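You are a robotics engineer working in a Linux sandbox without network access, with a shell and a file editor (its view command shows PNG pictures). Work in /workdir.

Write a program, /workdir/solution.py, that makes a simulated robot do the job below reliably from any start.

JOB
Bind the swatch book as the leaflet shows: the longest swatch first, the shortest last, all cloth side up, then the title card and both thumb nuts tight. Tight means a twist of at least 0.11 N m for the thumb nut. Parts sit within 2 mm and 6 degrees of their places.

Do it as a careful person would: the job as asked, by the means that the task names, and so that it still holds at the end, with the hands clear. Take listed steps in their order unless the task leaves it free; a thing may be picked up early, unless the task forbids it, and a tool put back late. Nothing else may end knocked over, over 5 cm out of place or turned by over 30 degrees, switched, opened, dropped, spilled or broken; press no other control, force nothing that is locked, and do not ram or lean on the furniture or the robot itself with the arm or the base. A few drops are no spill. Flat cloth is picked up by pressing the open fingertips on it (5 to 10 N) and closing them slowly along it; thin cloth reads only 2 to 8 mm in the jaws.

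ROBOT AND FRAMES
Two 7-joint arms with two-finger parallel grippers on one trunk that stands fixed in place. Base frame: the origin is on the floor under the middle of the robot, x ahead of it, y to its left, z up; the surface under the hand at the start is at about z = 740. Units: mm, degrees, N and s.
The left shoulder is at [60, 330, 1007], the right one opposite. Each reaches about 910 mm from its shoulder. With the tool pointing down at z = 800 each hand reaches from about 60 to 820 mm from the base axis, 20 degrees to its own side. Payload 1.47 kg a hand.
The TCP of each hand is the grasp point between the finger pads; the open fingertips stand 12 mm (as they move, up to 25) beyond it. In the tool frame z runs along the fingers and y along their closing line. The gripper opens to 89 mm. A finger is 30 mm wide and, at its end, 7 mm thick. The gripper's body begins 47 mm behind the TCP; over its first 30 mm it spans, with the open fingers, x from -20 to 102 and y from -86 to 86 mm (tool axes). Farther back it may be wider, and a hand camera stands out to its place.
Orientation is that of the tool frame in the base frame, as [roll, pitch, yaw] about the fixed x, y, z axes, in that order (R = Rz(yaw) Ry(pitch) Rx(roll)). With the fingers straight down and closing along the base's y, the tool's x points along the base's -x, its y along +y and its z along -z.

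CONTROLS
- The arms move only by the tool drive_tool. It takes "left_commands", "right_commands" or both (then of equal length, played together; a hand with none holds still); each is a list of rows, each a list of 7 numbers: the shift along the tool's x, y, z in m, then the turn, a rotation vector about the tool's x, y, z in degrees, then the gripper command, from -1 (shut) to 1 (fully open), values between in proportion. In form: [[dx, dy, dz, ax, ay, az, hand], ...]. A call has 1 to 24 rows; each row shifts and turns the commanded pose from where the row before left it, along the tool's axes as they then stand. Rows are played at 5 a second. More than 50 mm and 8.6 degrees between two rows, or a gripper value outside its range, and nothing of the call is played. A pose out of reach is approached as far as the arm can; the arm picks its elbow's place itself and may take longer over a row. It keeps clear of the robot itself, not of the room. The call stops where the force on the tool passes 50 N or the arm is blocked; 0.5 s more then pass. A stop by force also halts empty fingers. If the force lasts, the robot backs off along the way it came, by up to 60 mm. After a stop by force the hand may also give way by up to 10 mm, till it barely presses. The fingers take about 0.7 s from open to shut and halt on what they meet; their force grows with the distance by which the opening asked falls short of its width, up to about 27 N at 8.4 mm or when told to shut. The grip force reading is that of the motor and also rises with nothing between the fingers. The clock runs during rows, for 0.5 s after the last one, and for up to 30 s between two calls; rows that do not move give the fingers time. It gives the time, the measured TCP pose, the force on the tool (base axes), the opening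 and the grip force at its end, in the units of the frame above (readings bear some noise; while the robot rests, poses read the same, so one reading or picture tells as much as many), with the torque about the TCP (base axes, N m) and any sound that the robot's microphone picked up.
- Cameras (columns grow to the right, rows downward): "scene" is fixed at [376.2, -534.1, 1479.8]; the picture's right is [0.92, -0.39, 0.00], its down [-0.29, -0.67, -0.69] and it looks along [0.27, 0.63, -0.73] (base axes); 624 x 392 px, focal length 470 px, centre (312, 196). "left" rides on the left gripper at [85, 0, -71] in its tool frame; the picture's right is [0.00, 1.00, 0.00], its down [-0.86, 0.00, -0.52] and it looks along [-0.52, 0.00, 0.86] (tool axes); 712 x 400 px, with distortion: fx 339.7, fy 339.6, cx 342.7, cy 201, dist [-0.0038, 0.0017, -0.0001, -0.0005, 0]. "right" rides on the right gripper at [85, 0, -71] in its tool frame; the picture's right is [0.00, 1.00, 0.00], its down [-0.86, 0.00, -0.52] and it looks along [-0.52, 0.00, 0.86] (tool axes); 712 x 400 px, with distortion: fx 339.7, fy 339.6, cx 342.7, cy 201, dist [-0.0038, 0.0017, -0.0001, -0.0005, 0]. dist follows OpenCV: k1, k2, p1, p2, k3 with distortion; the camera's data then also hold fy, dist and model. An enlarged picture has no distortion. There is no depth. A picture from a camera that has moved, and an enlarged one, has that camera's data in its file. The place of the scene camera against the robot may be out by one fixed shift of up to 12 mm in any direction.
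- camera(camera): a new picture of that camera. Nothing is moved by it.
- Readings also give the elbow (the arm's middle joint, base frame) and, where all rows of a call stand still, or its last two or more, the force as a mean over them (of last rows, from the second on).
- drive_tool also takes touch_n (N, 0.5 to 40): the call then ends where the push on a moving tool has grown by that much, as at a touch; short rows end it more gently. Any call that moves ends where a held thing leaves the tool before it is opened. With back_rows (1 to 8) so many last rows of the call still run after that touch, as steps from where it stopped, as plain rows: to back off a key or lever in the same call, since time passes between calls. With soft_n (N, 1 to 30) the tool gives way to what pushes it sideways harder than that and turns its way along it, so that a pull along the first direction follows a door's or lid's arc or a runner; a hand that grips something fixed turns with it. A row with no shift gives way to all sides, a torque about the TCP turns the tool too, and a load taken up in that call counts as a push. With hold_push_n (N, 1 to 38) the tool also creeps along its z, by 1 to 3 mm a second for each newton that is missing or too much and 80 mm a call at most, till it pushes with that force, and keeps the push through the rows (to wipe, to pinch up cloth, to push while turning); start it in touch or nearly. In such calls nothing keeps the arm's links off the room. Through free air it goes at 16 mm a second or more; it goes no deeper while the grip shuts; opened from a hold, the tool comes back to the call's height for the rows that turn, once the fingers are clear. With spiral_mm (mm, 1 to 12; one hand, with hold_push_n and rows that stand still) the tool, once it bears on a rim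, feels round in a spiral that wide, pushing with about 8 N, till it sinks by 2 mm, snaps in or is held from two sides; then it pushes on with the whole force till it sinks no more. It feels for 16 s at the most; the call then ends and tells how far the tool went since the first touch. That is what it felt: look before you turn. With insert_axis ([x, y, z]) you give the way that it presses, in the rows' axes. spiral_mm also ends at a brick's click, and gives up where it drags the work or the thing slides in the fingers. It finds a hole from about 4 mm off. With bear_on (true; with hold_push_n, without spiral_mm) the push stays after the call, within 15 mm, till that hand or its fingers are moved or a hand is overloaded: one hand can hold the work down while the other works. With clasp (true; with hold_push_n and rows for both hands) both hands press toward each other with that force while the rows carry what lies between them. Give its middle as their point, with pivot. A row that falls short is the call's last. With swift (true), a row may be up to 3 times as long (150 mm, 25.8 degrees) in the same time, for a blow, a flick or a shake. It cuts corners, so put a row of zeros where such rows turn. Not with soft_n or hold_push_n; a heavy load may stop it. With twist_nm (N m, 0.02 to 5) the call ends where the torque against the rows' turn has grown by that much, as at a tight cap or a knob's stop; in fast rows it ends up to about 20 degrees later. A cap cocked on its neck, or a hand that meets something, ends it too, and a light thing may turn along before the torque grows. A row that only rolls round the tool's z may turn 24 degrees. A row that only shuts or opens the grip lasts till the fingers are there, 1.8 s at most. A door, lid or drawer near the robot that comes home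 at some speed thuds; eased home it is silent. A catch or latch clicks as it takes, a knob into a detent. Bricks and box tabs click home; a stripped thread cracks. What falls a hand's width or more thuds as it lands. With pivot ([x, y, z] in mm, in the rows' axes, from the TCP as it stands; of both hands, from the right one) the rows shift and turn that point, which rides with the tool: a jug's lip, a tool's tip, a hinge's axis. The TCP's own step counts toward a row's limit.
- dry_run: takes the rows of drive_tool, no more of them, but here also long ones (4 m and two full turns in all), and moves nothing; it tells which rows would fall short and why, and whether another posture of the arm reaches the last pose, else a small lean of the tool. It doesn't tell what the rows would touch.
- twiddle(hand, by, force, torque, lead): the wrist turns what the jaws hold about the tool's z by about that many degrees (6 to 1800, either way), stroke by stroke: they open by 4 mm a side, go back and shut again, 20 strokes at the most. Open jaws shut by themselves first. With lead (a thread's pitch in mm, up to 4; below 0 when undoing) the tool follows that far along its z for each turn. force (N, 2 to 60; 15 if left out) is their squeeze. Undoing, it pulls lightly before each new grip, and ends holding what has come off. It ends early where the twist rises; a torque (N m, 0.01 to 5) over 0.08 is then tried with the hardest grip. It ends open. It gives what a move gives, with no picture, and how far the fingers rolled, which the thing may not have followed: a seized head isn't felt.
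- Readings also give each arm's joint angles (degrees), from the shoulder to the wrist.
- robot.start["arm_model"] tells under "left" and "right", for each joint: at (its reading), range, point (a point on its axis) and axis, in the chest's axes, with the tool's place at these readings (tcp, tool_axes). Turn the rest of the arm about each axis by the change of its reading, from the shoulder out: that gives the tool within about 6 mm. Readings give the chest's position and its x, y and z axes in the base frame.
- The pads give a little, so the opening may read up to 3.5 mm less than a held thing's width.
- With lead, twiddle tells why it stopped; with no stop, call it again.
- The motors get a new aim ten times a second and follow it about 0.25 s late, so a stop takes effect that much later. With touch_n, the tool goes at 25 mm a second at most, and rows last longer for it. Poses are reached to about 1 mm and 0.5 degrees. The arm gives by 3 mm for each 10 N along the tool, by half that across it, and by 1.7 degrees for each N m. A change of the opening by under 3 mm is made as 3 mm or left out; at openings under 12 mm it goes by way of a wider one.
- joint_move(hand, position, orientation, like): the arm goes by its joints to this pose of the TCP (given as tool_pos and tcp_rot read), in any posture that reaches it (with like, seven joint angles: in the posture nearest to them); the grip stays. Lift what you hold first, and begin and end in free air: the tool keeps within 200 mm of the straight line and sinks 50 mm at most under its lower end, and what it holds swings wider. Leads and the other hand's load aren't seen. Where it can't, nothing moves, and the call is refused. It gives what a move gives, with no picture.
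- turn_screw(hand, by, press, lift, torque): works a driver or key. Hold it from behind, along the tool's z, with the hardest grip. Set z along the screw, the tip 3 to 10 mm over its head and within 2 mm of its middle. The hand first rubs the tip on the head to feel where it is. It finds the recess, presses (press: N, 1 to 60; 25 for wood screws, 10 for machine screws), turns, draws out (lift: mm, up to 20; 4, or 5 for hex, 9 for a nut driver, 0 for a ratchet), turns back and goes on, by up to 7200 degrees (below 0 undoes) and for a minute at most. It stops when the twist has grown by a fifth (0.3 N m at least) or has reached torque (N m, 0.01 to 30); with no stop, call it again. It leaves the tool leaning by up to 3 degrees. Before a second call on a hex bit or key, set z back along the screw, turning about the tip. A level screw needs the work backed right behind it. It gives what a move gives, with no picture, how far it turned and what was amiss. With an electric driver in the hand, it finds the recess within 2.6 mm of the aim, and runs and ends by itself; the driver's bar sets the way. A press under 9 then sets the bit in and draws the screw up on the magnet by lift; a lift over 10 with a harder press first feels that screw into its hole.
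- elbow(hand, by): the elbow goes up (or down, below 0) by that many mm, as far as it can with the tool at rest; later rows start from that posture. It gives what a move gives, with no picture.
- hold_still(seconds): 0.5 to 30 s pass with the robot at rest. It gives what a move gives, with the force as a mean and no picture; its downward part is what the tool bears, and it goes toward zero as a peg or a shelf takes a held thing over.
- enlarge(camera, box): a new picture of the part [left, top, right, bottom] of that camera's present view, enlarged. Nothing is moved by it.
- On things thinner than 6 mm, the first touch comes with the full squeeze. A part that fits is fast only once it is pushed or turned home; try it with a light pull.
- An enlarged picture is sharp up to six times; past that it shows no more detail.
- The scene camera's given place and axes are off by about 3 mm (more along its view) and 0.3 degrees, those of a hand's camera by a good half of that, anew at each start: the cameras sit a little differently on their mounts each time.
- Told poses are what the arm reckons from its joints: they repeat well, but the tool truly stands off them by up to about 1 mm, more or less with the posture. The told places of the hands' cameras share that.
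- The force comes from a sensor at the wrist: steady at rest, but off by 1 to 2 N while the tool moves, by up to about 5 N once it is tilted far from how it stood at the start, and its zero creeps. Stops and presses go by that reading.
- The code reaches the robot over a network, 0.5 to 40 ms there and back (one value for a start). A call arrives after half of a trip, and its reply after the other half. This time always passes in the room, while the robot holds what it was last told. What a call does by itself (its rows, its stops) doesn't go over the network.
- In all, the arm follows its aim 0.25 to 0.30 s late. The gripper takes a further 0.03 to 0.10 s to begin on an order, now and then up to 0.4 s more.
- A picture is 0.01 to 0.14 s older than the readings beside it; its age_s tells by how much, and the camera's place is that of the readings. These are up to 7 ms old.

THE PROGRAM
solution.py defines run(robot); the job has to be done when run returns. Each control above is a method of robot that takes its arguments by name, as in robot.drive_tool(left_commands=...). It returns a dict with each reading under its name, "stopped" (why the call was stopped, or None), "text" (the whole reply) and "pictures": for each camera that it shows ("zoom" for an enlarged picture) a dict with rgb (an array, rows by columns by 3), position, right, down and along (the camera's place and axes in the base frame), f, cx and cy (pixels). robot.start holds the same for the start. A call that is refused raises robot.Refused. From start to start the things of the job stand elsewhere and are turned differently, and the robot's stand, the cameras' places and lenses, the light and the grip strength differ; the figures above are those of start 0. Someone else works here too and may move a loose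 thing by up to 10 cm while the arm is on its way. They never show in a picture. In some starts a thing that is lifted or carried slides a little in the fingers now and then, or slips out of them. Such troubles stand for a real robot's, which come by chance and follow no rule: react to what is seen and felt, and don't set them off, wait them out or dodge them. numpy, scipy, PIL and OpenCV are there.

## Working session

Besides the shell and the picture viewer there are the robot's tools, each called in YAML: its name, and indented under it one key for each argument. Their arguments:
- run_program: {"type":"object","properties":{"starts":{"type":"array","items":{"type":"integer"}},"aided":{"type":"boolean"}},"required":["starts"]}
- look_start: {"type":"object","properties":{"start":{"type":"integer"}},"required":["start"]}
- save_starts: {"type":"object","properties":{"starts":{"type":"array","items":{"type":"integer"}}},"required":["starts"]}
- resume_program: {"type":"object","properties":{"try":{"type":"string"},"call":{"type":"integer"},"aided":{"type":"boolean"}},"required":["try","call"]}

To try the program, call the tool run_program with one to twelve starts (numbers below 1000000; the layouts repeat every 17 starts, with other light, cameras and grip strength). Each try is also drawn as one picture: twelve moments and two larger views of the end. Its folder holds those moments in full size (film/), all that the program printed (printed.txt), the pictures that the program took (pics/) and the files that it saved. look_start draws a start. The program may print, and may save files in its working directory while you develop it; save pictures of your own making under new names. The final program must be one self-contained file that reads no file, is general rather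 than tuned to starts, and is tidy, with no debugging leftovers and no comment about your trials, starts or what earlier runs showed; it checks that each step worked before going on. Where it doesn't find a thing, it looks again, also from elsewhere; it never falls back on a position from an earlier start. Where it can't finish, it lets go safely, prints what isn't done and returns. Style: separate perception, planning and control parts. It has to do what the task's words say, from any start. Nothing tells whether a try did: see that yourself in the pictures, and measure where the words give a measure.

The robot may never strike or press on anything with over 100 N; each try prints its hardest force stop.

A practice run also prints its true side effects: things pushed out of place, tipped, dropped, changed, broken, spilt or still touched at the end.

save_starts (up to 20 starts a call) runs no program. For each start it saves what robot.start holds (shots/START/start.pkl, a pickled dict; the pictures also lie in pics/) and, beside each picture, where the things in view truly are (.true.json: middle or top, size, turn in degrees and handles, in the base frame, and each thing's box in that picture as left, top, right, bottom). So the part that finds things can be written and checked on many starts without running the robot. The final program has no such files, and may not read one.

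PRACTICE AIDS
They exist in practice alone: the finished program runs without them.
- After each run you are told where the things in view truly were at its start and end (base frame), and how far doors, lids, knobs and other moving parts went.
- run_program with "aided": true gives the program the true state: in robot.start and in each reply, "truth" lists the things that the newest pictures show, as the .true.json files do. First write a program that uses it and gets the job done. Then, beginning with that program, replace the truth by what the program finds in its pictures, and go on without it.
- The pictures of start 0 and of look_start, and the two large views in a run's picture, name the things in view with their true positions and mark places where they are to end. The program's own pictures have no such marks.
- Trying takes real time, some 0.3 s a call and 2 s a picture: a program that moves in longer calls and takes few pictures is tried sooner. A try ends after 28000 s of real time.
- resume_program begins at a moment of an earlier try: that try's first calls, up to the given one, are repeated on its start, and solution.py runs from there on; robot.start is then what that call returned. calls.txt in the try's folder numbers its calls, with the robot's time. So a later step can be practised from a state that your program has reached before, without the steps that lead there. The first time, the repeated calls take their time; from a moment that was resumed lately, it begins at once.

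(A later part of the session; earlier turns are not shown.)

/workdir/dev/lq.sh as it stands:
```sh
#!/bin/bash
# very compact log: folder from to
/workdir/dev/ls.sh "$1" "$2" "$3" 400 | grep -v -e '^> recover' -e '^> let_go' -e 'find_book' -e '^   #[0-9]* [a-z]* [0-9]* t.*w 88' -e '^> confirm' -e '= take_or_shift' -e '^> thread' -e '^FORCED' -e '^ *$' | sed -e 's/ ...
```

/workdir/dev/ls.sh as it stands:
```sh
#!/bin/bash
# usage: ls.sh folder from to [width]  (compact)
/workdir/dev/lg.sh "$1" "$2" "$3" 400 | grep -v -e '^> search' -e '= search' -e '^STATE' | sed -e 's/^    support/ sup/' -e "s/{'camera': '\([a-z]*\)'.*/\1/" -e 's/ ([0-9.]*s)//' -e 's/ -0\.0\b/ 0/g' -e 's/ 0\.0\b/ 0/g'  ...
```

```bash
cd /workdir && cat src/b_fit.py src/c_models.py
```

```text
# ======================================================================================
# Perception: pictures and the fitting of edges
# ======================================================================================

class View:
    """A hand camera's picture with its geometry. Channels: red, green, blue, brassiness."""

    def __init__(self, picture, tool, camera_place, opening=None):
        self.tool = tool
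        self.eye = carry(tool, camera_place)
        self.axes = np.array([picture["right"], picture["down"], picture["along"]], float)
        self.focal = np.array([picture["f"], picture.get("fy", picture["f"])], float)
        self.centre = np.array([picture["cx"], picture["cy"]], float)
        self.distortion = np.array(picture.get("dist", np.zeros(5)), float)
        rgb = cv2.GaussianBlur(np.asarray(picture["rgb"], np.float32), (0, 0), 0.6)
        red, green, blue = np.moveaxis(rgb, -1, 0)
        self.image = np.dstack([rgb, (np.minimum(red, 1.3 * green) - blue) / (red + blue + 12)])
        self.free = np.zeros(red.shape, np.uint8)
        self.free[2:-2, 2:-2] = 1
        if opening is not None:
            for low, high in finger_boxes(opening):
                self.paint(self.free, carry(tool, corners(low - 0.5, high + 0.5)), 0)

    def scale(self, point):
        """Pixels per mm at a point."""
        return self.focal[0] / max((point - self.eye) @ self.axes[2], 1.0)

    def project(self, points):
        local = (points - self.eye) @ self.axes.T
        flat = np.clip(local[..., :2] / np.maximum(local[..., 2:], 1.0), -3, 3)
        x, y = flat[..., 0], flat[..., 1]
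        k1, k2, p1, p2, k3 = self.distortion
        r2 = x * x + y * y
        radial = 1 + r2 * (k1 + r2 * (k2 + r2 * k3))
        bent = np.stack([x * radial + 2 * p1 * x * y + p2 * (r2 + 2 * x * x),
                         y * radial + p1 * (r2 + 2 * y * y) + 2 * p2 * x * y], -1)
        return bent * self.focal + self.centre

    def at_height(self, point, z):
        """Where the line of sight through a point passes the height z."""
        return self.eye + (point - self.eye) * (z - self.eye[2]) / (point[2] - self.eye[2])

    def paint(self, mask, points, value):
        outline = cv2.convexHull(np.round(self.project(points)).astype(np.int32))
        cv2.fillConvexPoly(mask, outline, value)

    def sample(self, pixels):
        """The channels at a table of pixels, and which of them the gripper leaves in sight."""
        pixels = np.ascontiguousarray(pixels, np.float32)
        values = cv2.remap(self.image, pixels, None, cv2.INTER_LINEAR, borderMode=cv2.BORDER_REPLICATE)
        return values, cv2.remap(self.free, pixels, None, cv2.INTER_NEAREST) > 0

    def shows(self, points):
        return self.sample(self.project(np.reshape(points, (1, -1, 3))))[1].all()

    def flatten(self, plane, xs, ys):
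        """The picture as it lies in a pose's xy plane: rows along xs, columns along ys."""
        grid = np.stack(np.broadcast_arrays(xs[:, None], ys[None, :], 0.0), -1)
        return self.sample(self.project(carry(plane, grid)))

    def patch(self, plane, rectangle):
        """The colours in a rectangle of a pose's xy plane; not numbers where it is out of sight."""
        x0, y0, x1, y1 = rectangle
        image, seen = self.flatten(plane, np.arange(x0, x1), np.arange(y0, y1))
        return image[seen][:, :3] if seen.mean() > 0.8 else np.full((1, 3), np.nan)


@dataclass
class Edge:
    """A run of points on a thing's edge, with the thing on its left as the camera sees it."""
    points: np.ndarray
    cue: str               # the thing is "lighter", "darker", another "colour", "brass" or "shiny brass" that may glare
    wall: float = 0.0      # the depth of the side face under the edge, which blurs it where it shows
    weight: float = 1.0


@dataclass
class Fit:
    pose: np.ndarray
    support: float         # the share of the model's edges that the picture bears out


def straight(a, b, z=0.0, step=1.5):
    count = max(4, int(np.hypot(b[0] - a[0], b[1] - a[1]) / step))
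    return np.linspace((*a, z), (*b, z), count)


def sides(rectangle, z=0.0, step=1.5, corner=2.0):
    """A rectangle's sides without its corners: at the highest x, the highest y, the lowest x, the lowest y."""
    x0, y0, x1, y1 = rectangle
    return [straight((x1, y0 + corner), (x1, y1 - corner), z, step),
            straight((x1 - corner, y1), (x0 + corner, y1), z, step),
            straight((x0, y1 - corner), (x0, y0 + corner), z, step),
            straight((x0 + corner, y0), (x1 - corner, y0), z, step)]


def ring(radius, z=0.0, y=0.0, count=24):
    angles = np.arange(count) * 2 * np.pi / count
    return np.stack([radius * np.cos(angles), y + radius * np.sin(angles), np.full(count, z)], -1)


def silhouette(view, pose, profile, y=0.0, count=48):
    """The outline of a convex turned part, as points on it, from its lowest point on."""
    points = np.vstack([ring(radius, z, y, 48) for radius, z in profile])
    pixels = view.project(carry(pose, points))
    order = cv2.convexHull(pixels.astype(np.float32), clockwise=True, returnPoints=False)[:, 0]
    order = np.roll(order, -np.argmin(points[order, 2]))
    order = np.append(order, order[0])
    length = np.append(0, np.cumsum(np.linalg.norm(np.diff(pixels[order], axis=0), axis=1)))
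    stations = np.linspace(0, length[-1], count, endpoint=False)
    return np.stack([np.interp(stations, length, points[order, axis]) for axis in range(3)], -1)


def contrast(inside, outside, level, cue):
    """How strongly the channels change from inside to outside in the way that the cue says."""
    change = inside - outside
    if cue in ("lighter", "darker"):
        return change[..., :3].mean(-1) / (level + 12) * (1 if cue == "lighter" else -1)
    strength = np.linalg.norm(change[..., :3], axis=-1) / np.sqrt(3) / (level + 12)
    if cue == "colour":
        return strength
    glare = np.clip((inside[..., :3].min(-1) - 190) / 15, 0, 2) * (change[..., 2] > 0) * (cue == "shiny brass")
    return strength * np.clip(change[..., 3] / 0.04 + glare, -1, 1)


def outward(pixels):
    along = unit(np.gradient(pixels, axis=-2))
    return np.stack([-along[..., 1], along[..., 0]], -1)


def edge_scores(view, edges, poses, gap=1.5):
    """For each of many poses, how well the picture changes across the edges, gap pixels to either side."""
    poses = np.asarray(poses)
    scores = np.zeros(len(poses))
    for edge in edges:
        pixels = view.project(edge.points @ poses[:, :3, :3].transpose(0, 2, 1) + poses[:, None, :3, 3])
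        across = gap * outward(pixels)
        (inside, seen_in), (outside, seen_out) = view.sample(pixels - across), view.sample(pixels + across)
        strength = contrast(inside, outside, (inside + outside)[..., :3].mean(-1) / 2, edge.cue)
        scores += edge.weight * (np.tanh(3 * strength) * (seen_in & seen_out)).sum(1)
    return scores


def slide_to_edges(view, edges, pose, span, depths=(0.0,)):
    """Shifts the pose by up to span across the line of sight, to where its edges show best."""
    scale = view.scale(pose[:3, 3])
    steps = np.linspace(-span, span, 2 * int(np.clip(span * scale / 1.5, 2, 14)) + 1)
    axes = np.vstack([view.axes[:2], unit(pose[:3, 3] - view.eye)])
    poses = np.tile(pose, (len(steps) ** 2 * len(depths), 1, 1))
    poses[:, :3, 3] += np.array(list(product(steps, steps, depths))) @ axes
    return poses[np.argmax(edge_scores(view, edges, poses, max(1.5, (steps[1] - steps[0]) * scale)))]


def trace_edge(view, pose, edge, reach):
    """Seeks the edge across its expected line. For each point: the point, its normal, the pixel found,
    the edge's strength there, the width in which the side face shows, and the edge's weight."""
    pixels = view.project(carry(pose, edge.points))
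    normals = outward(pixels)
    steps = np.arange(-reach - 2, reach + 3)
    profiles, seen = view.sample(pixels[:, None] + steps[None, :, None] * normals[:, None])
    profiles = ndimage.uniform_filter1d(profiles, 3, axis=0, mode="nearest")
    level = profiles[..., :3].mean(axis=(1, 2))[:, None]
    strength = contrast(profiles[:, :-2], profiles[:, 2:], level, edge.cue)
    nearness = np.exp(-0.5 * (steps[2:-2] / reach) ** 2)
    peak = np.argmax(strength[:, 1:-1] * nearness, axis=1) + 1
    before, best, after = (strength[np.arange(len(peak)), peak + i] for i in (-1, 0, 1))
    between = 0.5 * (after - before) / np.maximum(2 * best - before - after, 1e-6)
    found = pixels + (steps[peak + 1] + np.clip(between, -1, 1))[:, None] * normals
    foot = view.project(carry(pose, edge.points - edge.wall * UP))
    face = np.maximum(((foot - pixels) * normals).sum(1), 0)
    return edge.points, normals, found, np.where(seen.all(1), best, np.nan), face, np.full(len(peak), edge.weight)


def fit_edges(view, model, start, loose, reach=2.0):
    """Moves a model from its start pose onto the picture's edges, which are at most reach away.
    loose tells how uncertain the start is, along and about its own axes."""
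    pose, loose, scale = start, np.array(loose, float), view.scale(start[:3, 3])
    noise = max(0.35, 0.06 * scale)
    nudges = [shift(*0.1 * axis) for axis in np.eye(3)] + [turn(*0.1 * axis) for axis in np.eye(3)]

    def misses(trial):
        return ((found - view.project(carry(trial, points))) * normals).sum(1)

    for share in (1.0, 0.6, 0.35, 0.2):
        band = int(np.clip(share * reach * scale, 2, 40))
        traces = [trace_edge(view, pose, edge, band) for edge in model(view, pose)]
        points, normals, found, strength, face, weight = (np.concatenate(part) for part in zip(*traces))
        seen, strength = np.isfinite(strength), np.nan_to_num(strength)
        trust = weight * np.clip(strength / 0.08, 0, 1) ** 2 / (1 + (face / (2 * noise)) ** 2)
        for spread in (0.5 * band, 0.25 * band, 0.1 * band):
            miss = misses(pose)
            slopes = np.stack([(miss - misses(pose @ nudge)) / 0.1 for nudge in nudges], -1)
            weights = trust / (1 + (miss / max(spread, noise)) ** 2) / (3 * noise) ** 2
            drift = inverse(start) @ pose
            drift = np.append(drift[:3, 3], rotation_vector(drift))
            step = np.linalg.solve(slopes.T @ (slopes * weights[:, None]) + np.diag(loose ** -2),
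                                   slopes.T @ (miss * weights) - drift / loose ** 2)
            pose = pose @ shift(*step[:3]) @ turn(*step[3:])
    miss = misses(pose)
    borne_out = (strength > 0.03) & (miss > -3 * noise) & (miss < 3 * noise + face)
    return Fit(pose, weight[borne_out].sum() / max(weight[seen].sum(), 0.7 * weight.sum()))
# ======================================================================================
# Perception: the things' edges, and their poses from a guess
# ======================================================================================

@dataclass(eq=False)
class Card:
    length: int = None             # unknown while its tail hasn't shown
    pose: np.ndarray = None
    sharpness: float = 0.0         # how well it showed where its pose was taken; 0 while it is lost
    home: np.ndarray = None        # its pose on its blocks

    @property
    def is_title(self):
        return self.length == TITLE_LENGTH

    @property
    def name(self):
        return "the title card" if self.is_title else f"the {self.length} mm swatch"

    @property
    def rectangle(self):
        return HEADER_END - (self.length or TITLE_LENGTH), -CARD_WIDTH / 2, HEADER_END, CARD_WIDTH / 2

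    @property
    def box(self):
        return box_of(self.rectangle, -CARD_THICKNESS, 0)

    def lies_at(self, pose):
        return distance(self.pose, pose) < 9 and angle_between(self.pose[:3, 0], pose[:3, 0]) < 8

    def edges(self, view=None, pose=None):
        cue = "colour" if self.is_title else "lighter"
        holes = [Edge(ring(HOLE_RADIUS, -CLOTH_THICKNESS, y)[::-1], cue, CARD_THICKNESS, 0.6) for y in HOLE_PLACES]
        return holes + (self.title_edges(view, pose) if self.is_title else self.swatch_edges(-120))

    def stacked_edges(self, view, pose):
        """On the posts the holes are filled, and the header's end hardly shows against the ones under it."""
        return (self.title_edges(view, pose) if self.is_title else self.swatch_edges(-35))[1:]

    def swatch_edges(self, farthest):
        """The header's end and sides, and the cloth's edges as far as x = farthest."""
        tail, right, head, left = self.rectangle
        header = sides((CLOTH_START, right, head, left), -CLOTH_THICKNESS)
        cloth = sides((max(tail, farthest), right, CLOTH_START, left), step=4)
        return ([Edge(header[i], "colour", CARD_THICKNESS) for i in (0, 1, 3)] + [Edge(cloth[0], "darker", 0, 3)]
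                + [Edge(side, "colour", CARD_THICKNESS, 0.5) for side in cloth[1::2]])

    def title_edges(self, view, pose):
        """The title card is black all over: where a side face shows, its foot is the edge that is seen."""
        eye, edges = carry(inverse(pose), view.eye), []
        for side in sides(self.rectangle, -CLOTH_THICKNESS):
            face_shows = np.cross(side[-1] - side[0], eye - side[0])[2] < 0
            edges.append(Edge(side - face_shows * (CARD_THICKNESS - CLOTH_THICKNESS) * UP, "colour"))
        return edges


@dataclass(eq=False)
class Nut:
    pose: np.ndarray
    sharpness: float = 0.0
    likeness: float = 0.0          # the best support that its outline has had
    name = "a thumb nut"
    box = corners((-NUT_RADIUS, -NUT_RADIUS, -NUT_HEIGHT / 2), (NUT_RADIUS, NUT_RADIUS, NUT_HEIGHT / 2))

    @property
    def upright(self):
        return abs(self.pose[2, 2]) > 0.7

    @staticmethod
    def edges(view, pose):
        end = 1 if (view.eye - pose[:3, 3]) @ pose[:3, 2] > 0 else -1
        edges = [Edge(silhouette(view, pose, NUT_PROFILE), "shiny brass")]
        if abs(unit(view.eye - pose[:3, 3]) @ pose[:3, 2]) > 0.35:
            edges += [Edge(ring(radius, end * NUT_HEIGHT / 2)[::end], cue, 0, weight)
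                      for radius, cue, weight in ((NUT_FACE, "colour", 0.5), (NUT_MOUTH, "darker", 1.0))]
        return edges


def post_edges(view, pose, places=HOLE_PLACES):
    edges = []
    for y in places:
        outline = silhouette(view, pose, POST_PROFILE, y)
        edges += [Edge(outline[outline[:, 2] > POST_PROFILE[-1][1] + 0.01], "brass"),
                  Edge(ring(POST_PROFILE[0][0], y=y, count=16), "colour", 0, 0.5)]
    return edges


def rail_edges(view=None, pose=None):
    """The long sides of the wooden rails around the book's back."""
    return [Edge(side, "lighter") for rail in RAILS for side in sides(rail, RAIL_TOP, step=4) if len(side) > 4]


def finger_edges(opening):
    inner, tip = opening / 2, tip_reach(opening)
    lines = (((-14.3, inner, tip - 16), (-14.3, inner, tip - 4)),
             ((-12, inner, tip - 1.3), (11, inner, tip - 1.3)),
             ((15, inner + 3, tip - 1.3), (15, inner + 6, tip - 1.3)),
             ((15, inner + 7.8, tip - 3), (15, inner + 7.8, tip - 13)),
             ((15, inner + 8.7, tip - 19), (15, inner + 8.7, tip - 32)))
    runs = [np.linspace(*line, 8) for line in lines]
    return [Edge(run * (1, -1, 1), "darker") for run in runs] + [Edge(run[::-1], "darker") for run in runs]


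def locate_camera(picture, tool, opening):
    """Where the camera truly sits on the gripper, from the fingers' outline; None if that doesn't show."""
    view, edges = View(picture, tool, CAMERA_PLACE), finger_edges(opening)
    start = slide_to_edges(view, edges, tool, 5.0, np.arange(-5.0, 5.5))
    fit = fit_edges(view, lambda *_: edges, start, (3, 3, 3, 0.1, 0.1, 0.1), 1.2)
    return CAMERA_PLACE - (inverse(tool) @ fit.pose)[:3, 3] if fit.support > 0.75 else None


def locate(view, model, guess, search, loose, least_support):
    """The pose of a thing that is at most search away from the guess; None if it isn't there."""
    def drift(pose):
        return (inverse(guess) @ pose)[:3, 3]

    edges, spread = model(view, guess), np.maximum(loose[:3], 0.3)
    depths = np.linspace(-1, 1, 5) * spread[2] if spread[2] > 1 else (0.0,)
    drifts = [np.zeros(3)] + [drift(slide_to_edges(view, edges, guess, search, (depth,))) for depth in depths]
    fits = [fit_edges(view, model, guess @ shift(*np.clip(start, -3 * np.array(loose[:3]), 3 * np.array(loose[:3]))), loose)
            for start in drifts]
    fit = max(fits, key=lambda fit: fit.support - 0.01 * np.sum((drift(fit.pose) / spread) ** 2))
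    return fit.pose if fit.support >= least_support else None


def fit_nut(view, spot, search):
    """The fit of a nut near a spot; None if there is none. One that stands shows a dark bore in its face,
    which makes it the more certain; one that lies shines unevenly, unlike yellow cloth."""
    def fit_as(posture, loose):
        guess = shift(*spot) @ posture
        return fit_edges(view, Nut.edges, slide_to_edges(view, Nut.edges(view, guess), guess, search), loose)

    def light_and_brass(pose, radii):
        values = view.sample(view.project(carry(pose, [ring(radius) for radius in radii])))[0]
        return values[..., :3].mean(-1), values[..., 3]

    def shines(pose):
        light, brass = light_and_brass(level_pose(pose[:3, 3]), (2, 4, 5.5))
        return np.percentile(light, 85) > 1.45 * np.percentile(light, 15) and np.percentile(brass, 20) > 0.2

    standing = fit_as(np.eye(4), (3, 3, 1, 1, 1, 1))
    bore, face = np.median(light_and_brass(raised(standing.pose, NUT_HEIGHT / 2), (1, 5.5))[0], axis=1)
    if standing.support > 0.44 and bore < 0.7 * face:
        return Fit(standing.pose, standing.support + 0.25)
    fits = [fit_as(turn(z=heading) @ turn(y=90), (1, 3, 3, 12, 1, 1)) for heading in range(0, 180, 20)]
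    fits = [fit for fit in fits if fit.support > 0.5 and shines(fit.pose)]
    return max(fits, key=lambda fit: fit.support, default=None)


def measure_length(view, pose):
    """A swatch's length, or None if its tail is hidden. The cloth ends at the first sharp change across it;
    a faint change counts only where the white label lies just before it."""
    xs = np.arange(CLOTH_START - 4, -230, -1.0)
    strip, seen = view.flatten(pose, xs, np.arange(-24.0, 25.0))
    label_side, plain_side = strip[:, :21, :3].mean(1), strip[:, -21:, :3].mean(1)
    level = plain_side.mean(1) + 12
    lighter = (label_side - plain_side).mean(1) / level
    places = np.arange(24, len(xs) - 4)
    change = np.array([np.abs(plain_side[i - 3:i].mean(0) - plain_side[i + 1:i + 4].mean(0)).max() / level[i - 2]
                       for i in places])
    label = np.array([lighter[i - 10:i - 4].mean() - max(lighter[i - 22:i - 14].mean(), lighter[i - 1:i + 2].mean())
                      for i in places])
    ends = np.flatnonzero((change > 0.25) | ((change > 0.04) & (label > 0.25)))
    if not len(ends):
        return None
    end = places[ends[0] + np.argmax(change[ends[0]:ends[0] + 6])]
    if seen[:end + 4].mean(1).min() < 0.9:
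        return None
    return next((length for length in SWATCH_LENGTHS if abs(HEADER_END - xs[end] - length) < 6), None)
```

```bash
cd /workdir && dev/lq.sh 025_start5 278 292 200; echo ------; dev/lq.sh 025_start6 205 222 200; cat dev/ed.py dev/build.py dev/x_drop.py
```

```text
#278 L 2 [619.4 283.9 819.2] [-178.7 -4.3 -0.2] F [0.2 0.4 -0.2] w 58.0  
#279 pic   = loc 8 -> <636.4 284.2 799.5|1.1 2.0 0.1> sup 0.87
  = loc 5 -> <664.8 283.7 790.8|0.0 0 -0.1> sup 0.96
#280 L 2 [647.8 284.0 821.2] [-179.6 -5.9 -0.1] F [0.3 0.4 -0.1] w 58.0  
#281 L 2 [646.4 283.9 817.0] [-179.8 -6.5 -0.6] F [0.2 0.1 0.1] w 58.0  
#282 L 2 [647.7 283.2 816.8] [-180.0 -6.1 0] F [0.3 0.2 0] w 58.0  
#283 L 2 [647.2 284.2 817.0] [-179.7 -6.5 -0.1] F [0.0 -0.1 -0.1] w 58.0  
#284 L feel12 [646.4 283.5 811.0] [-179.4 -6.3 -0.1] F [-0.6 0.4 0] w 58.0 STOP row 7 
#285 pic   = loc 3 -> <665.3 283.7 792.8|0.1 0.3 0.1> sup 0.98
  = thread  -> False
Trying again: the title card would not go onto the posts.
> put_down <724.4 172.4 760.3|0.0 0 0.7>
#286 L 8 [707.1 172.8 793.5] [-179.9 -6.5 0.4] F [0.4 0.1 0.2] w 58.0  
#287 L feel3 [706.5 172.1 778.8] [-179.9 -6.5 0.4] F [0.3 0 0.1] w 58.0  
#288 L 2 [706.6 172.1 778.8] [-179.7 -5.8 0.4] F [0.1 0.5 0.2] w 72.0  
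#289 L 2 [706.4 171.9 819.1] [-179.7 -5.9 0.4] F [0.1 0.3 0.1] w 72.0  
#291 pic   = loc 5 -> <665.3 282.3 790.7|-0.0 -0.1 0> sup 0.88
> bind Card(52 <724.4 172.4 760.3|0.0 0 0.7>)
> take Card(52
------
#205 L feel6 [578.1 8.5 774.6] [-180.0 0 0.8] F [-0.3 0.2 0] w 13.6  
#206 L feel6 [579.4 8.3 774.4] [-180.0 0 0.8] F [-0.1 0.1 -0.1] w 13.6  
#207 L 2 [580.3 8.2 815.1] [179.9 0 0.8] F [0.0 -0.2 -0.5] w 13.6  
> take Card(134
#209 pic   = loc 9 -> <548.5 10.4 755.4|-8.1 0.3 0.5> sup 1.00
  = settled <548.7 10.4 756.0|-8.2 0 0.5>
> pick Grip(left tool<425.7 9.3 764.4|180.0 0 0.5> d9.0 o71 c4.2 goal<628.4 -25.9 759.9|0.0 0 -1.1>)
#211 L 3 [426.2 9.2 776.6] [-180.0 0.1 0.7] F [-0.1 0 0.2] w 70.8  
#212 L feel6 [425.9 8.9 764.9] [-180.0 0.1 0.6] F [0.0 0.1 -0.1] w 70.8  
#213 L 2 [425.9 8.7 765.2] [-180.0 0.1 0.6] F [0.2 0.3 0.1] w 57.5  
> put_down <628.4 -25.9 759.9|0.0 0 -1.1>
#214 L 6 [502.2 -24.7 790.3] [-171.6 0.8 -0.7] F [-8.0 2.1 0.7] w 58.0  
#215 L 3 [505.5 -24.1 816.6] [-172.0 0.1 -1.2] F [-0.1 -0.1 0.2] w 58.0  
Trying again: the L hand met something on its way.
> put_down <628.4 -25.9 759.9|0.0 0 -1.1>
#216 L 4 [501.8 -25.6 789.7] [-171.7 0.6 -0.8] F [-5.3 1.4 -0.3] w 57.5  
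#217 L 2 [502.4 -25.4 792.4] [-171.7 0.4 -1.0] F [-10.3 1.6 1.3] w 57.5  
#218 L 3 [508.2 -24.0 820.0] [-171.9 -0.8 -1.3] F [-0.1 0.2 -0.5] w 57.5  
#219 L 2 [507.5 -24.9 819.9] [-171.9 -0.8 -1.3] F [-0.3 0.5 -0.3] w 71.3  
#220 L 2 [507.6 -24.6 859.6] [-171.9 -0.8 -1.3] F [0.1 0.4 -0.1] w 71.3  
#222 pic   = loc 5 -> <676.5 81.9 790.3|-0.0 -0.1 1.4> sup 0.97
def sub(p,a,b,c=1):
    p='/workdir/src/'+p; s=open(p).read(); assert s.count(a)>=1,(p,a); open(p,'w').write(s.replace(a,b) if c==0 else s.replace(a,b,c))
def between(p,a,b,new):
    p='/workdir/src/'+p; s=open(p).read(); i=s.index(a); j=s.index(b,i) if b else len(s); open(p,'w').write(s[:i]+new+s[j:])
import sys,pickle,base64,zlib; sys.path.insert(0,'/workdir/dev')
from lib import source
src=source()
if 'final' not in sys.argv: src+=open('/workdir/dev/footer.py').read()
if 'resume' in sys.argv:
    i=sys.argv.index('resume'); f,n=sys.argv[i+1],int(sys.argv[i+2]); S=pickle.load(open(f'/workdir/runs/{f}/states.pkl','rb'))
    n=max(k for k in S if k<=n); print('resume from call',n,'of',sorted(S))
    src+='\nimport base64,zlib\n_ST=_pk.loads(zlib.decompress(base64.b64decode(%r)))\n'%base64.b64encode(zlib.compress(pickle.dumps(S[n])))
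    src+='Workplace.__init__=lambda s,robot:_restore(s,robot,_ST,%d)\nWorkplace.prepare=Workplace.survey=lambda s:None\n'%n
for a in sys.argv[1:]:
    if a.endswith('.py'): src+='\n'+open(a).read()
compile(src,'solution.py','exec')
open('/workdir/solution.py','w').write(src); print(len(src.split('\n')),'lines')
# practice harness: lets go of the load at a random point of some carries
_P_CARD, _P_NUT, _NUTS = 0.4, 0.5, True
_travel = Workplace.travel
def _tr(s, hand, tool):
    rng = _S.setdefault('rng', np.random.default_rng(int(abs(s.arm.robot.start['left_tool_pos'][0] * 1000 + s.arm.robot.start['right_tool_pos'][1] * 10))))
    count = _S.setdefault('drops', {})
    key = s.held.name if isinstance(s.held, Card) else 'nut%d' % len(s.scene.closed_posts)
    if s.held and distance(s.arm.tool, tool) > 60 and count.get(key, 0) < 2 and rng.random() < (_P_CARD if isinstance(s.held, Card) else _P_NUT):
        count[key] = count.get(key, 0) + 1
        arm = s.arm
        def move(*waypoints, stride=45.0):
            del arm.move
            rows = arm.rows_through(waypoints, stride)[:23]
            k = int(rng.integers(max(1, len(rows) - 7), len(rows) + 1))
            rows = (rows + [arm.row()])[:k + 1]
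            for r in rows[-2:]: r[6] = 2 * (s.grip.width + 12) / OPEN - 1
            arm.play(rows); arm.set_jaws(0)
            print('FORCED', key, 'row', k)
            raise Mishap('DROP ' + key[4:7])
        arm.move = move
    return _travel(s, hand, tool)
Workplace.travel = _tr
if not _NUTS: Binder.close = lambda s, y: None
```

```bash
cd /workdir && diff -rq src /tmp/src_024; dev/lq.sh 025_start5 252 279 200; echo ...; dev/lq.sh 025_start5 291 312 200
```

```text
#252 L 2 [612.0 200.5 816.5] [180.0 -5.9 0.2] F [0.0 0.5 0] w 0  
Trying again: DROP tit.
#253 L 2 [612.0 200.6 816.5] [180.0 -5.9 0.2] F [0.0 0.4 0.2] w 72.0  
#254 L 2 [612.5 200.5 857.2] [180.0 -6.0 0.2] F [0.4 0.5 -0.3] w 72.0  
#256 pic   = loc 5 -> <666.0 282.8 790.7|-0.0 -0.1 0> sup 0.88
> bind Card(52 <633.2 200.5 799.8|0.0 0.1 0.2>)
#258 pic > take Card(52
#260 pic   = loc 9 -> <661.7 172.2 755.8|-0.6 7.0 0> sup 0.97
  = settled <661.1 172.2 754.7|-0.0 9.9 0>
> pick Grip(left tool<646.7 172.2 773.3|180.0 3.9 0> d7.0 o72 c0.3 goal<649.5 283.9 790.8|0.0 0 0>)
#261 L 3 [645.8 172.7 782.6] [179.9 3.9 -0.2] F [0.1 0.1 0.1] w 72.0  
#262 L feel6 [646.4 172.1 773.8] [179.9 3.8 0.4] F [-0.1 0.2 0.1] w 72.0  
#263 L 2 [647.4 172.6 773.9] [179.9 3.8 0.3] F [0.0 0 0.2] w 58.0  
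#264 L 9 [619.4 283.1 819.4] [-179.9 -5.8 0.1] F [0.3 0.1 -0.5] w 58.0  
#265 pic   = loc 8 -> <636.7 283.3 803.2|-1.3 -1.8 0.4> sup 0.84
  = loc 5 -> <664.5 284.0 790.8|0.0 0 -0.1> sup 0.97
#266 L 2 [647.1 283.7 820.0] [-178.4 -4.0 -0.6] F [0.1 0.2 -0.6] w 58.0  
#267 L 2 [647.7 283.5 814.6] [-178.9 -4.3 -0.6] F [0.2 0 -0.2] w 58.0  
#268 L feel12 [649.2 283.4 810.2] [-178.9 -4.1 -0.7] F [-4.3 0.4 9.8] w 58.0  
#269 pic   = loc 3 -> <667.6 283.6 793.8|-0.3 1.5 -0.4> sup 1.00
  = thread  -> False
#270 L 4 [618.6 283.3 813.3] [-178.5 -3.8 -0.2] F [0.1 0 -0.3] w 58.0  
#271 L 2 [619.8 284.2 820.1] [-178.5 -3.8 -0.2] F [0.3 0.4 -0.3] w 58.0  
#272 pic   = loc 8 -> <636.6 284.8 803.3|0.0 0.1 0.2> sup 0.84
  = loc 5 -> <664.8 284.0 790.8|0.0 0 0> sup 0.95
#273 L 2 [648.0 283.5 818.5] [-178.7 -4.2 -0.7] F [0.4 0.1 0] w 58.0  
#274 L 2 [647.9 283.4 815.2] [-178.7 -4.2 -0.2] F [0.2 0.2 0.1] w 58.0  
#275 L feel12 [649.1 283.2 810.0] [-178.8 -4.1 -0.3] F [-2.7 0.7 8.9] w 58.0  
#276 pic   = loc 3 -> <667.4 283.6 793.6|-0.3 1.5 0.1> sup 0.97
  = thread  -> False
#277 L 4 [619.1 283.5 815.1] [-178.5 -3.5 -0.7] F [0.0 0.2 0] w 58.0  
#278 L 2 [619.4 283.9 819.2] [-178.7 -4.3 -0.2] F [0.2 0.4 -0.2] w 58.0  
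#279 pic   = loc 8 -> <636.4 284.2 799.5|1.1 2.0 0.1> sup 0.87
  = loc 5 -> <664.8 283.7 790.8|0.0 0 -0.1> sup 0.96
...
#291 pic   = loc 5 -> <665.3 282.3 790.7|-0.0 -0.1 0> sup 0.88
> bind Card(52 <724.4 172.4 760.3|0.0 0 0.7>)
> take Card(52
#293 pic   = loc 9 -> <725.5 172.2 761.2|-1.1 -1.5 0.6> sup 1.00
  = settled <725.2 172.2 760.3|0.0 0 0.5>
> pick Grip(left tool<703.9 172.0 776.1|180.0 -6.0 0.5> d7.0 o72 c0.5 goal<649.8 283.7 790.8|0.0 0 -0.1>)
#294 L 3 [703.8 172.1 785.5] [179.9 -5.8 0.6] F [0.3 0.3 0.1] w 72.0  
#295 L feel6 [704.4 171.8 777.1] [-179.8 -6.3 0.6] F [0.2 0.5 -0.2] w 72.0  
#296 L 2 [704.4 171.6 777.0] [-179.9 -6.3 0.6] F [0.3 0.4 0] w 58.0  
#297 L 6 [614.2 228.0 816.7] [179.8 -6.1 0.1] F [0.4 0.6 -0.2] w 70.0  
#298 L 2 [614.2 227.8 816.6] [179.8 -6.0 0.1] F [0.3 0.4 -0.2] w 0  
Trying again: DROP tit.
#299 L 2 [614.2 227.8 816.7] [179.8 -6.1 0.1] F [0.3 0.3 -0.1] w 72.0  
#300 L 2 [614.8 228.0 857.2] [179.8 -6.1 0.1] F [0.4 0.6 -0.1] w 72.0  
#302 pic   = loc 5 -> <665.3 282.5 790.6|0.0 -0.1 0> sup 0.94
> bind Card(52 <635.5 227.7 799.9|-0.2 0 0.1>)
#304 pic > take Card(52
#306 pic   = loc 9 -> <631.5 180.2 764.0|-0.8 -17.3 1.0> sup 0.99
  = settled <630.8 180.2 762.1|-0.1 -15.3 1.0>
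> pick Grip(left tool<620.3 180.1 774.1|180.0 -15.3 1.0> d7.0 o72 c2.8 goal<649.8 283.7 790.8|0.0 0 -0.1>)
#307 L 3 [620.5 179.8 784.0] [-179.8 -15.5 0.7] F [0.4 0.3 0.4] w 72.0  
#308 L feel6 [620.0 179.8 770.9] [180.0 -15.0 0.8] F [-0.8 0.2 2.6] w 72.0  
#309 L 2 [620.8 179.7 774.3] [180.0 -15.3 1.2] F [-3.7 1.3 9.5] w 58.0  
#310 L 2 [619.5 180.1 777.2] [180.0 -15.2 1.2] F [0.0 0.4 -0.3] w 58.0  
#311 L 6 [630.3 284.1 817.9] [-179.8 0.1 -0.1] F [0.2 0.2 0.1] w 58.0  
#312 pic   = loc 8 -> <637.9 284.1 804.8|-0.6 -1.6 -0.1> sup 0.92
  = loc 5 -> <664.5 283.3 790.8|-0.0 0 -0.4> sup 0.83
```

```bash
cd /workdir && for f in runs/02[345]*/log.txt; do echo $f $(grep -c "= thread  -> True" $f) $(grep -c "= thread  -> False" $f) $(grep -c "> press_home" $f) $(grep -c "> square" $f); done; grep -B7 "= thread  -> False" runs/02[34]*/log.txt | cut -c1-250 | grep -v "enlarge\|support" | head -40
```

```text
runs/023_start25/log.txt 10 0 0 1
runs/023_start26/log.txt 0 0 0 0
runs/023_start29/log.txt 10 1 0 0
runs/023_start31/log.txt 10 1 0 0
runs/024_start19/log.txt 10 0 2 1
runs/024_start22/log.txt 10 1 0 1
runs/024_start23/log.txt 10 0 2 0
runs/024_start32/log.txt 10 0 0 1
runs/024_start33/log.txt 9 1 0 1
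runs/024_start43/log.txt 10 0 2 0
runs/024_start46/log.txt 10 0 1 1
runs/024_start47/log.txt 10 0 1 1
runs/025_start13/log.txt 10 2 1 0
runs/025_start14/log.txt 10 0 1 0
runs/025_start2/log.txt 3 0 0 0
runs/025_start5/log.txt 10 3 0 2
runs/025_start6/log.txt 10 0 0 0
runs/025_start9/log.txt 10 0 1 1
runs/023_start29/log.txt-   #141 drive_tool left 2 t205.3 [631.8, 134.4, 810.7] [180.0, 0.0, -0.4] F [-0.4, 0.3, -0.6] w 58.0 q6 [52.4, 7.8]  
runs/023_start29/log.txt-   #142 drive_tool left 2 t206.2 [633.5, 133.8, 811.0] [180.0, 0.0, -0.4] F [-0.5, 0.3, -0.6] w 58.0 q6 [52.7, 7.8]  
runs/023_start29/log.txt-   #143 drive_tool left 2 t207.2 [632.7, 135.0, 810.7] [180.0, 0.0, -0.4] F [-0.6, 0.5, -0.6] w 58.0 q6 [52.5, 7.7]  
runs/023_start29/log.txt-   #144 drive_tool left {'touch_n': 12.0} t209.2 [632.9, 134.7, 804.2] [-179.8, -0.6, -0.2] F [-0.3, 0.2, -0.3] w 58.0 q6 [51.0, 8.1] stopped in row 7 (left hand): the force on the tool changed by as much as was asked; the co
runs/023_start29/log.txt-  = locate <664.05 134.69 790.86|0.2 -0.6 0.1> 3 [3, 0.30, 5, 2, 5, 1] 0.45 -> <663.92 134.56 791.79|0.9 -2.2 -0.1> (0.2s)
runs/023_start29/log.txt:  = thread  -> False (0.7s)
--
runs/023_start31/log.txt-   #44 drive_tool left 2 t70.0 [677.9, 283.6, 817.2] [-178.2, -12.3, -0.7] F [-0.4, 0.2, 0.1] w 57.9 q6 [36.2, -12.7]  
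runs/023_start31/log.txt-   #45 drive_tool left 2 t70.9 [679.4, 283.4, 813.0] [-177.8, -12.0, -0.8] F [-0.1, 0.1, 0.2] w 57.9 q6 [36.3, -12.4]  
runs/023_start31/log.txt-   #46 drive_tool left {'touch_n': 12.0} t72.7 [679.3, 283.6, 807.4] [-177.8, -12.3, -0.9] F [0.4, 0.1, 0.4] w 57.9 q6 [35.2, -12.9] stopped in row 6 (left hand): the force on the tool changed by as much as was asked; the com
runs/023_start31/log.txt-  = locate <715.00 283.37 792.37|0.2 -0.0 -0.3> 3 [3, 0.30, 5, 2, 5, 1] 0.45 -> <714.25 283.40 792.38|2.5 -2.7 -1.2> (0.2s)
runs/023_start31/log.txt:  = thread  -> False (0.7s)
--
runs/024_start22/log.txt-   #67 drive_tool left 2 t100.6 [632.1, 284.5, 816.6] [-179.8, -5.8, 0.8] F [-0.2, 0.3, -0.1] w 58.1 q6 [39.8, -4.9]  
runs/024_start22/log.txt-   #68 drive_tool left 2 t101.6 [632.0, 284.8, 812.3] [179.8, -6.2, 0.8] F [-0.3, 0.1, -0.2] w 58.1 q6 [38.7, -5.5]  
runs/024_start22/log.txt-   #69 drive_tool left {'touch_n': 12.0} t103.4 [632.3, 284.7, 806.2] [179.8, -6.4, 0.7] F [-1.0, 0.2, 0.1] w 58.1 q6 [37.5, -5.9] stopped in row 7 (left hand): the force on the tool changed by as much as was asked; the comma
runs/024_start22/log.txt-  = locate <664.76 285.00 791.79|-0.2 -0.4 0.1> 3 [3, 0.30, 5, 2, 5, 1] 0.45 -> <664.81 284.93 791.72|-0.5 -0.5 0.4> (0.2s)
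runs/024_start22/log.txt:  = thread  -> False (0.5s)
--
runs/024_start33/log.txt-   #156 drive_tool left 2 t207.1 [633.1, 185.1, 815.4] [179.8, 0.2, -0.2] F [0.0, 0.1, -0.2] w 58.1 q6 [51.8, 2.8]  
runs/024_start33/log.txt-   #157 drive_tool left 2 t208.1 [634.1, 184.8, 811.0] [179.8, 0.2, -0.2] F [0.0, 0.1, 0.4] w 58.1 q6 [51.3, 2.7]  
runs/024_start33/log.txt-   #158 drive_tool left 2 t209.0 [633.5, 183.9, 810.0] [-179.5, -0.1, -0.2] F [0.0, -0.1, 0.0] w 58.1 q6 [50.8, 3.3]  
runs/024_start33/log.txt-   #159 drive_tool left {'touch_n': 12.0} t210.8 [634.2, 183.8, 804.7] [-179.9, -0.8, -0.1] F [-0.2, -0.2, 0.2] w 58.1 q6 [49.1, 3.1] stopped in row 7 (left hand): the force on the tool changed by as much as was asked; the co
runs/024_start33/log.txt-  = locate <665.11 183.85 792.32|0.1 -0.8 -0.0> 3 [3, 0.30, 5, 2, 5, 1] 0.45 -> <664.96 183.84 793.30|-0.8 -2.4 -0.1> (0.2s)
runs/024_start33/log.txt:  = thread  -> False (0.4s)
```

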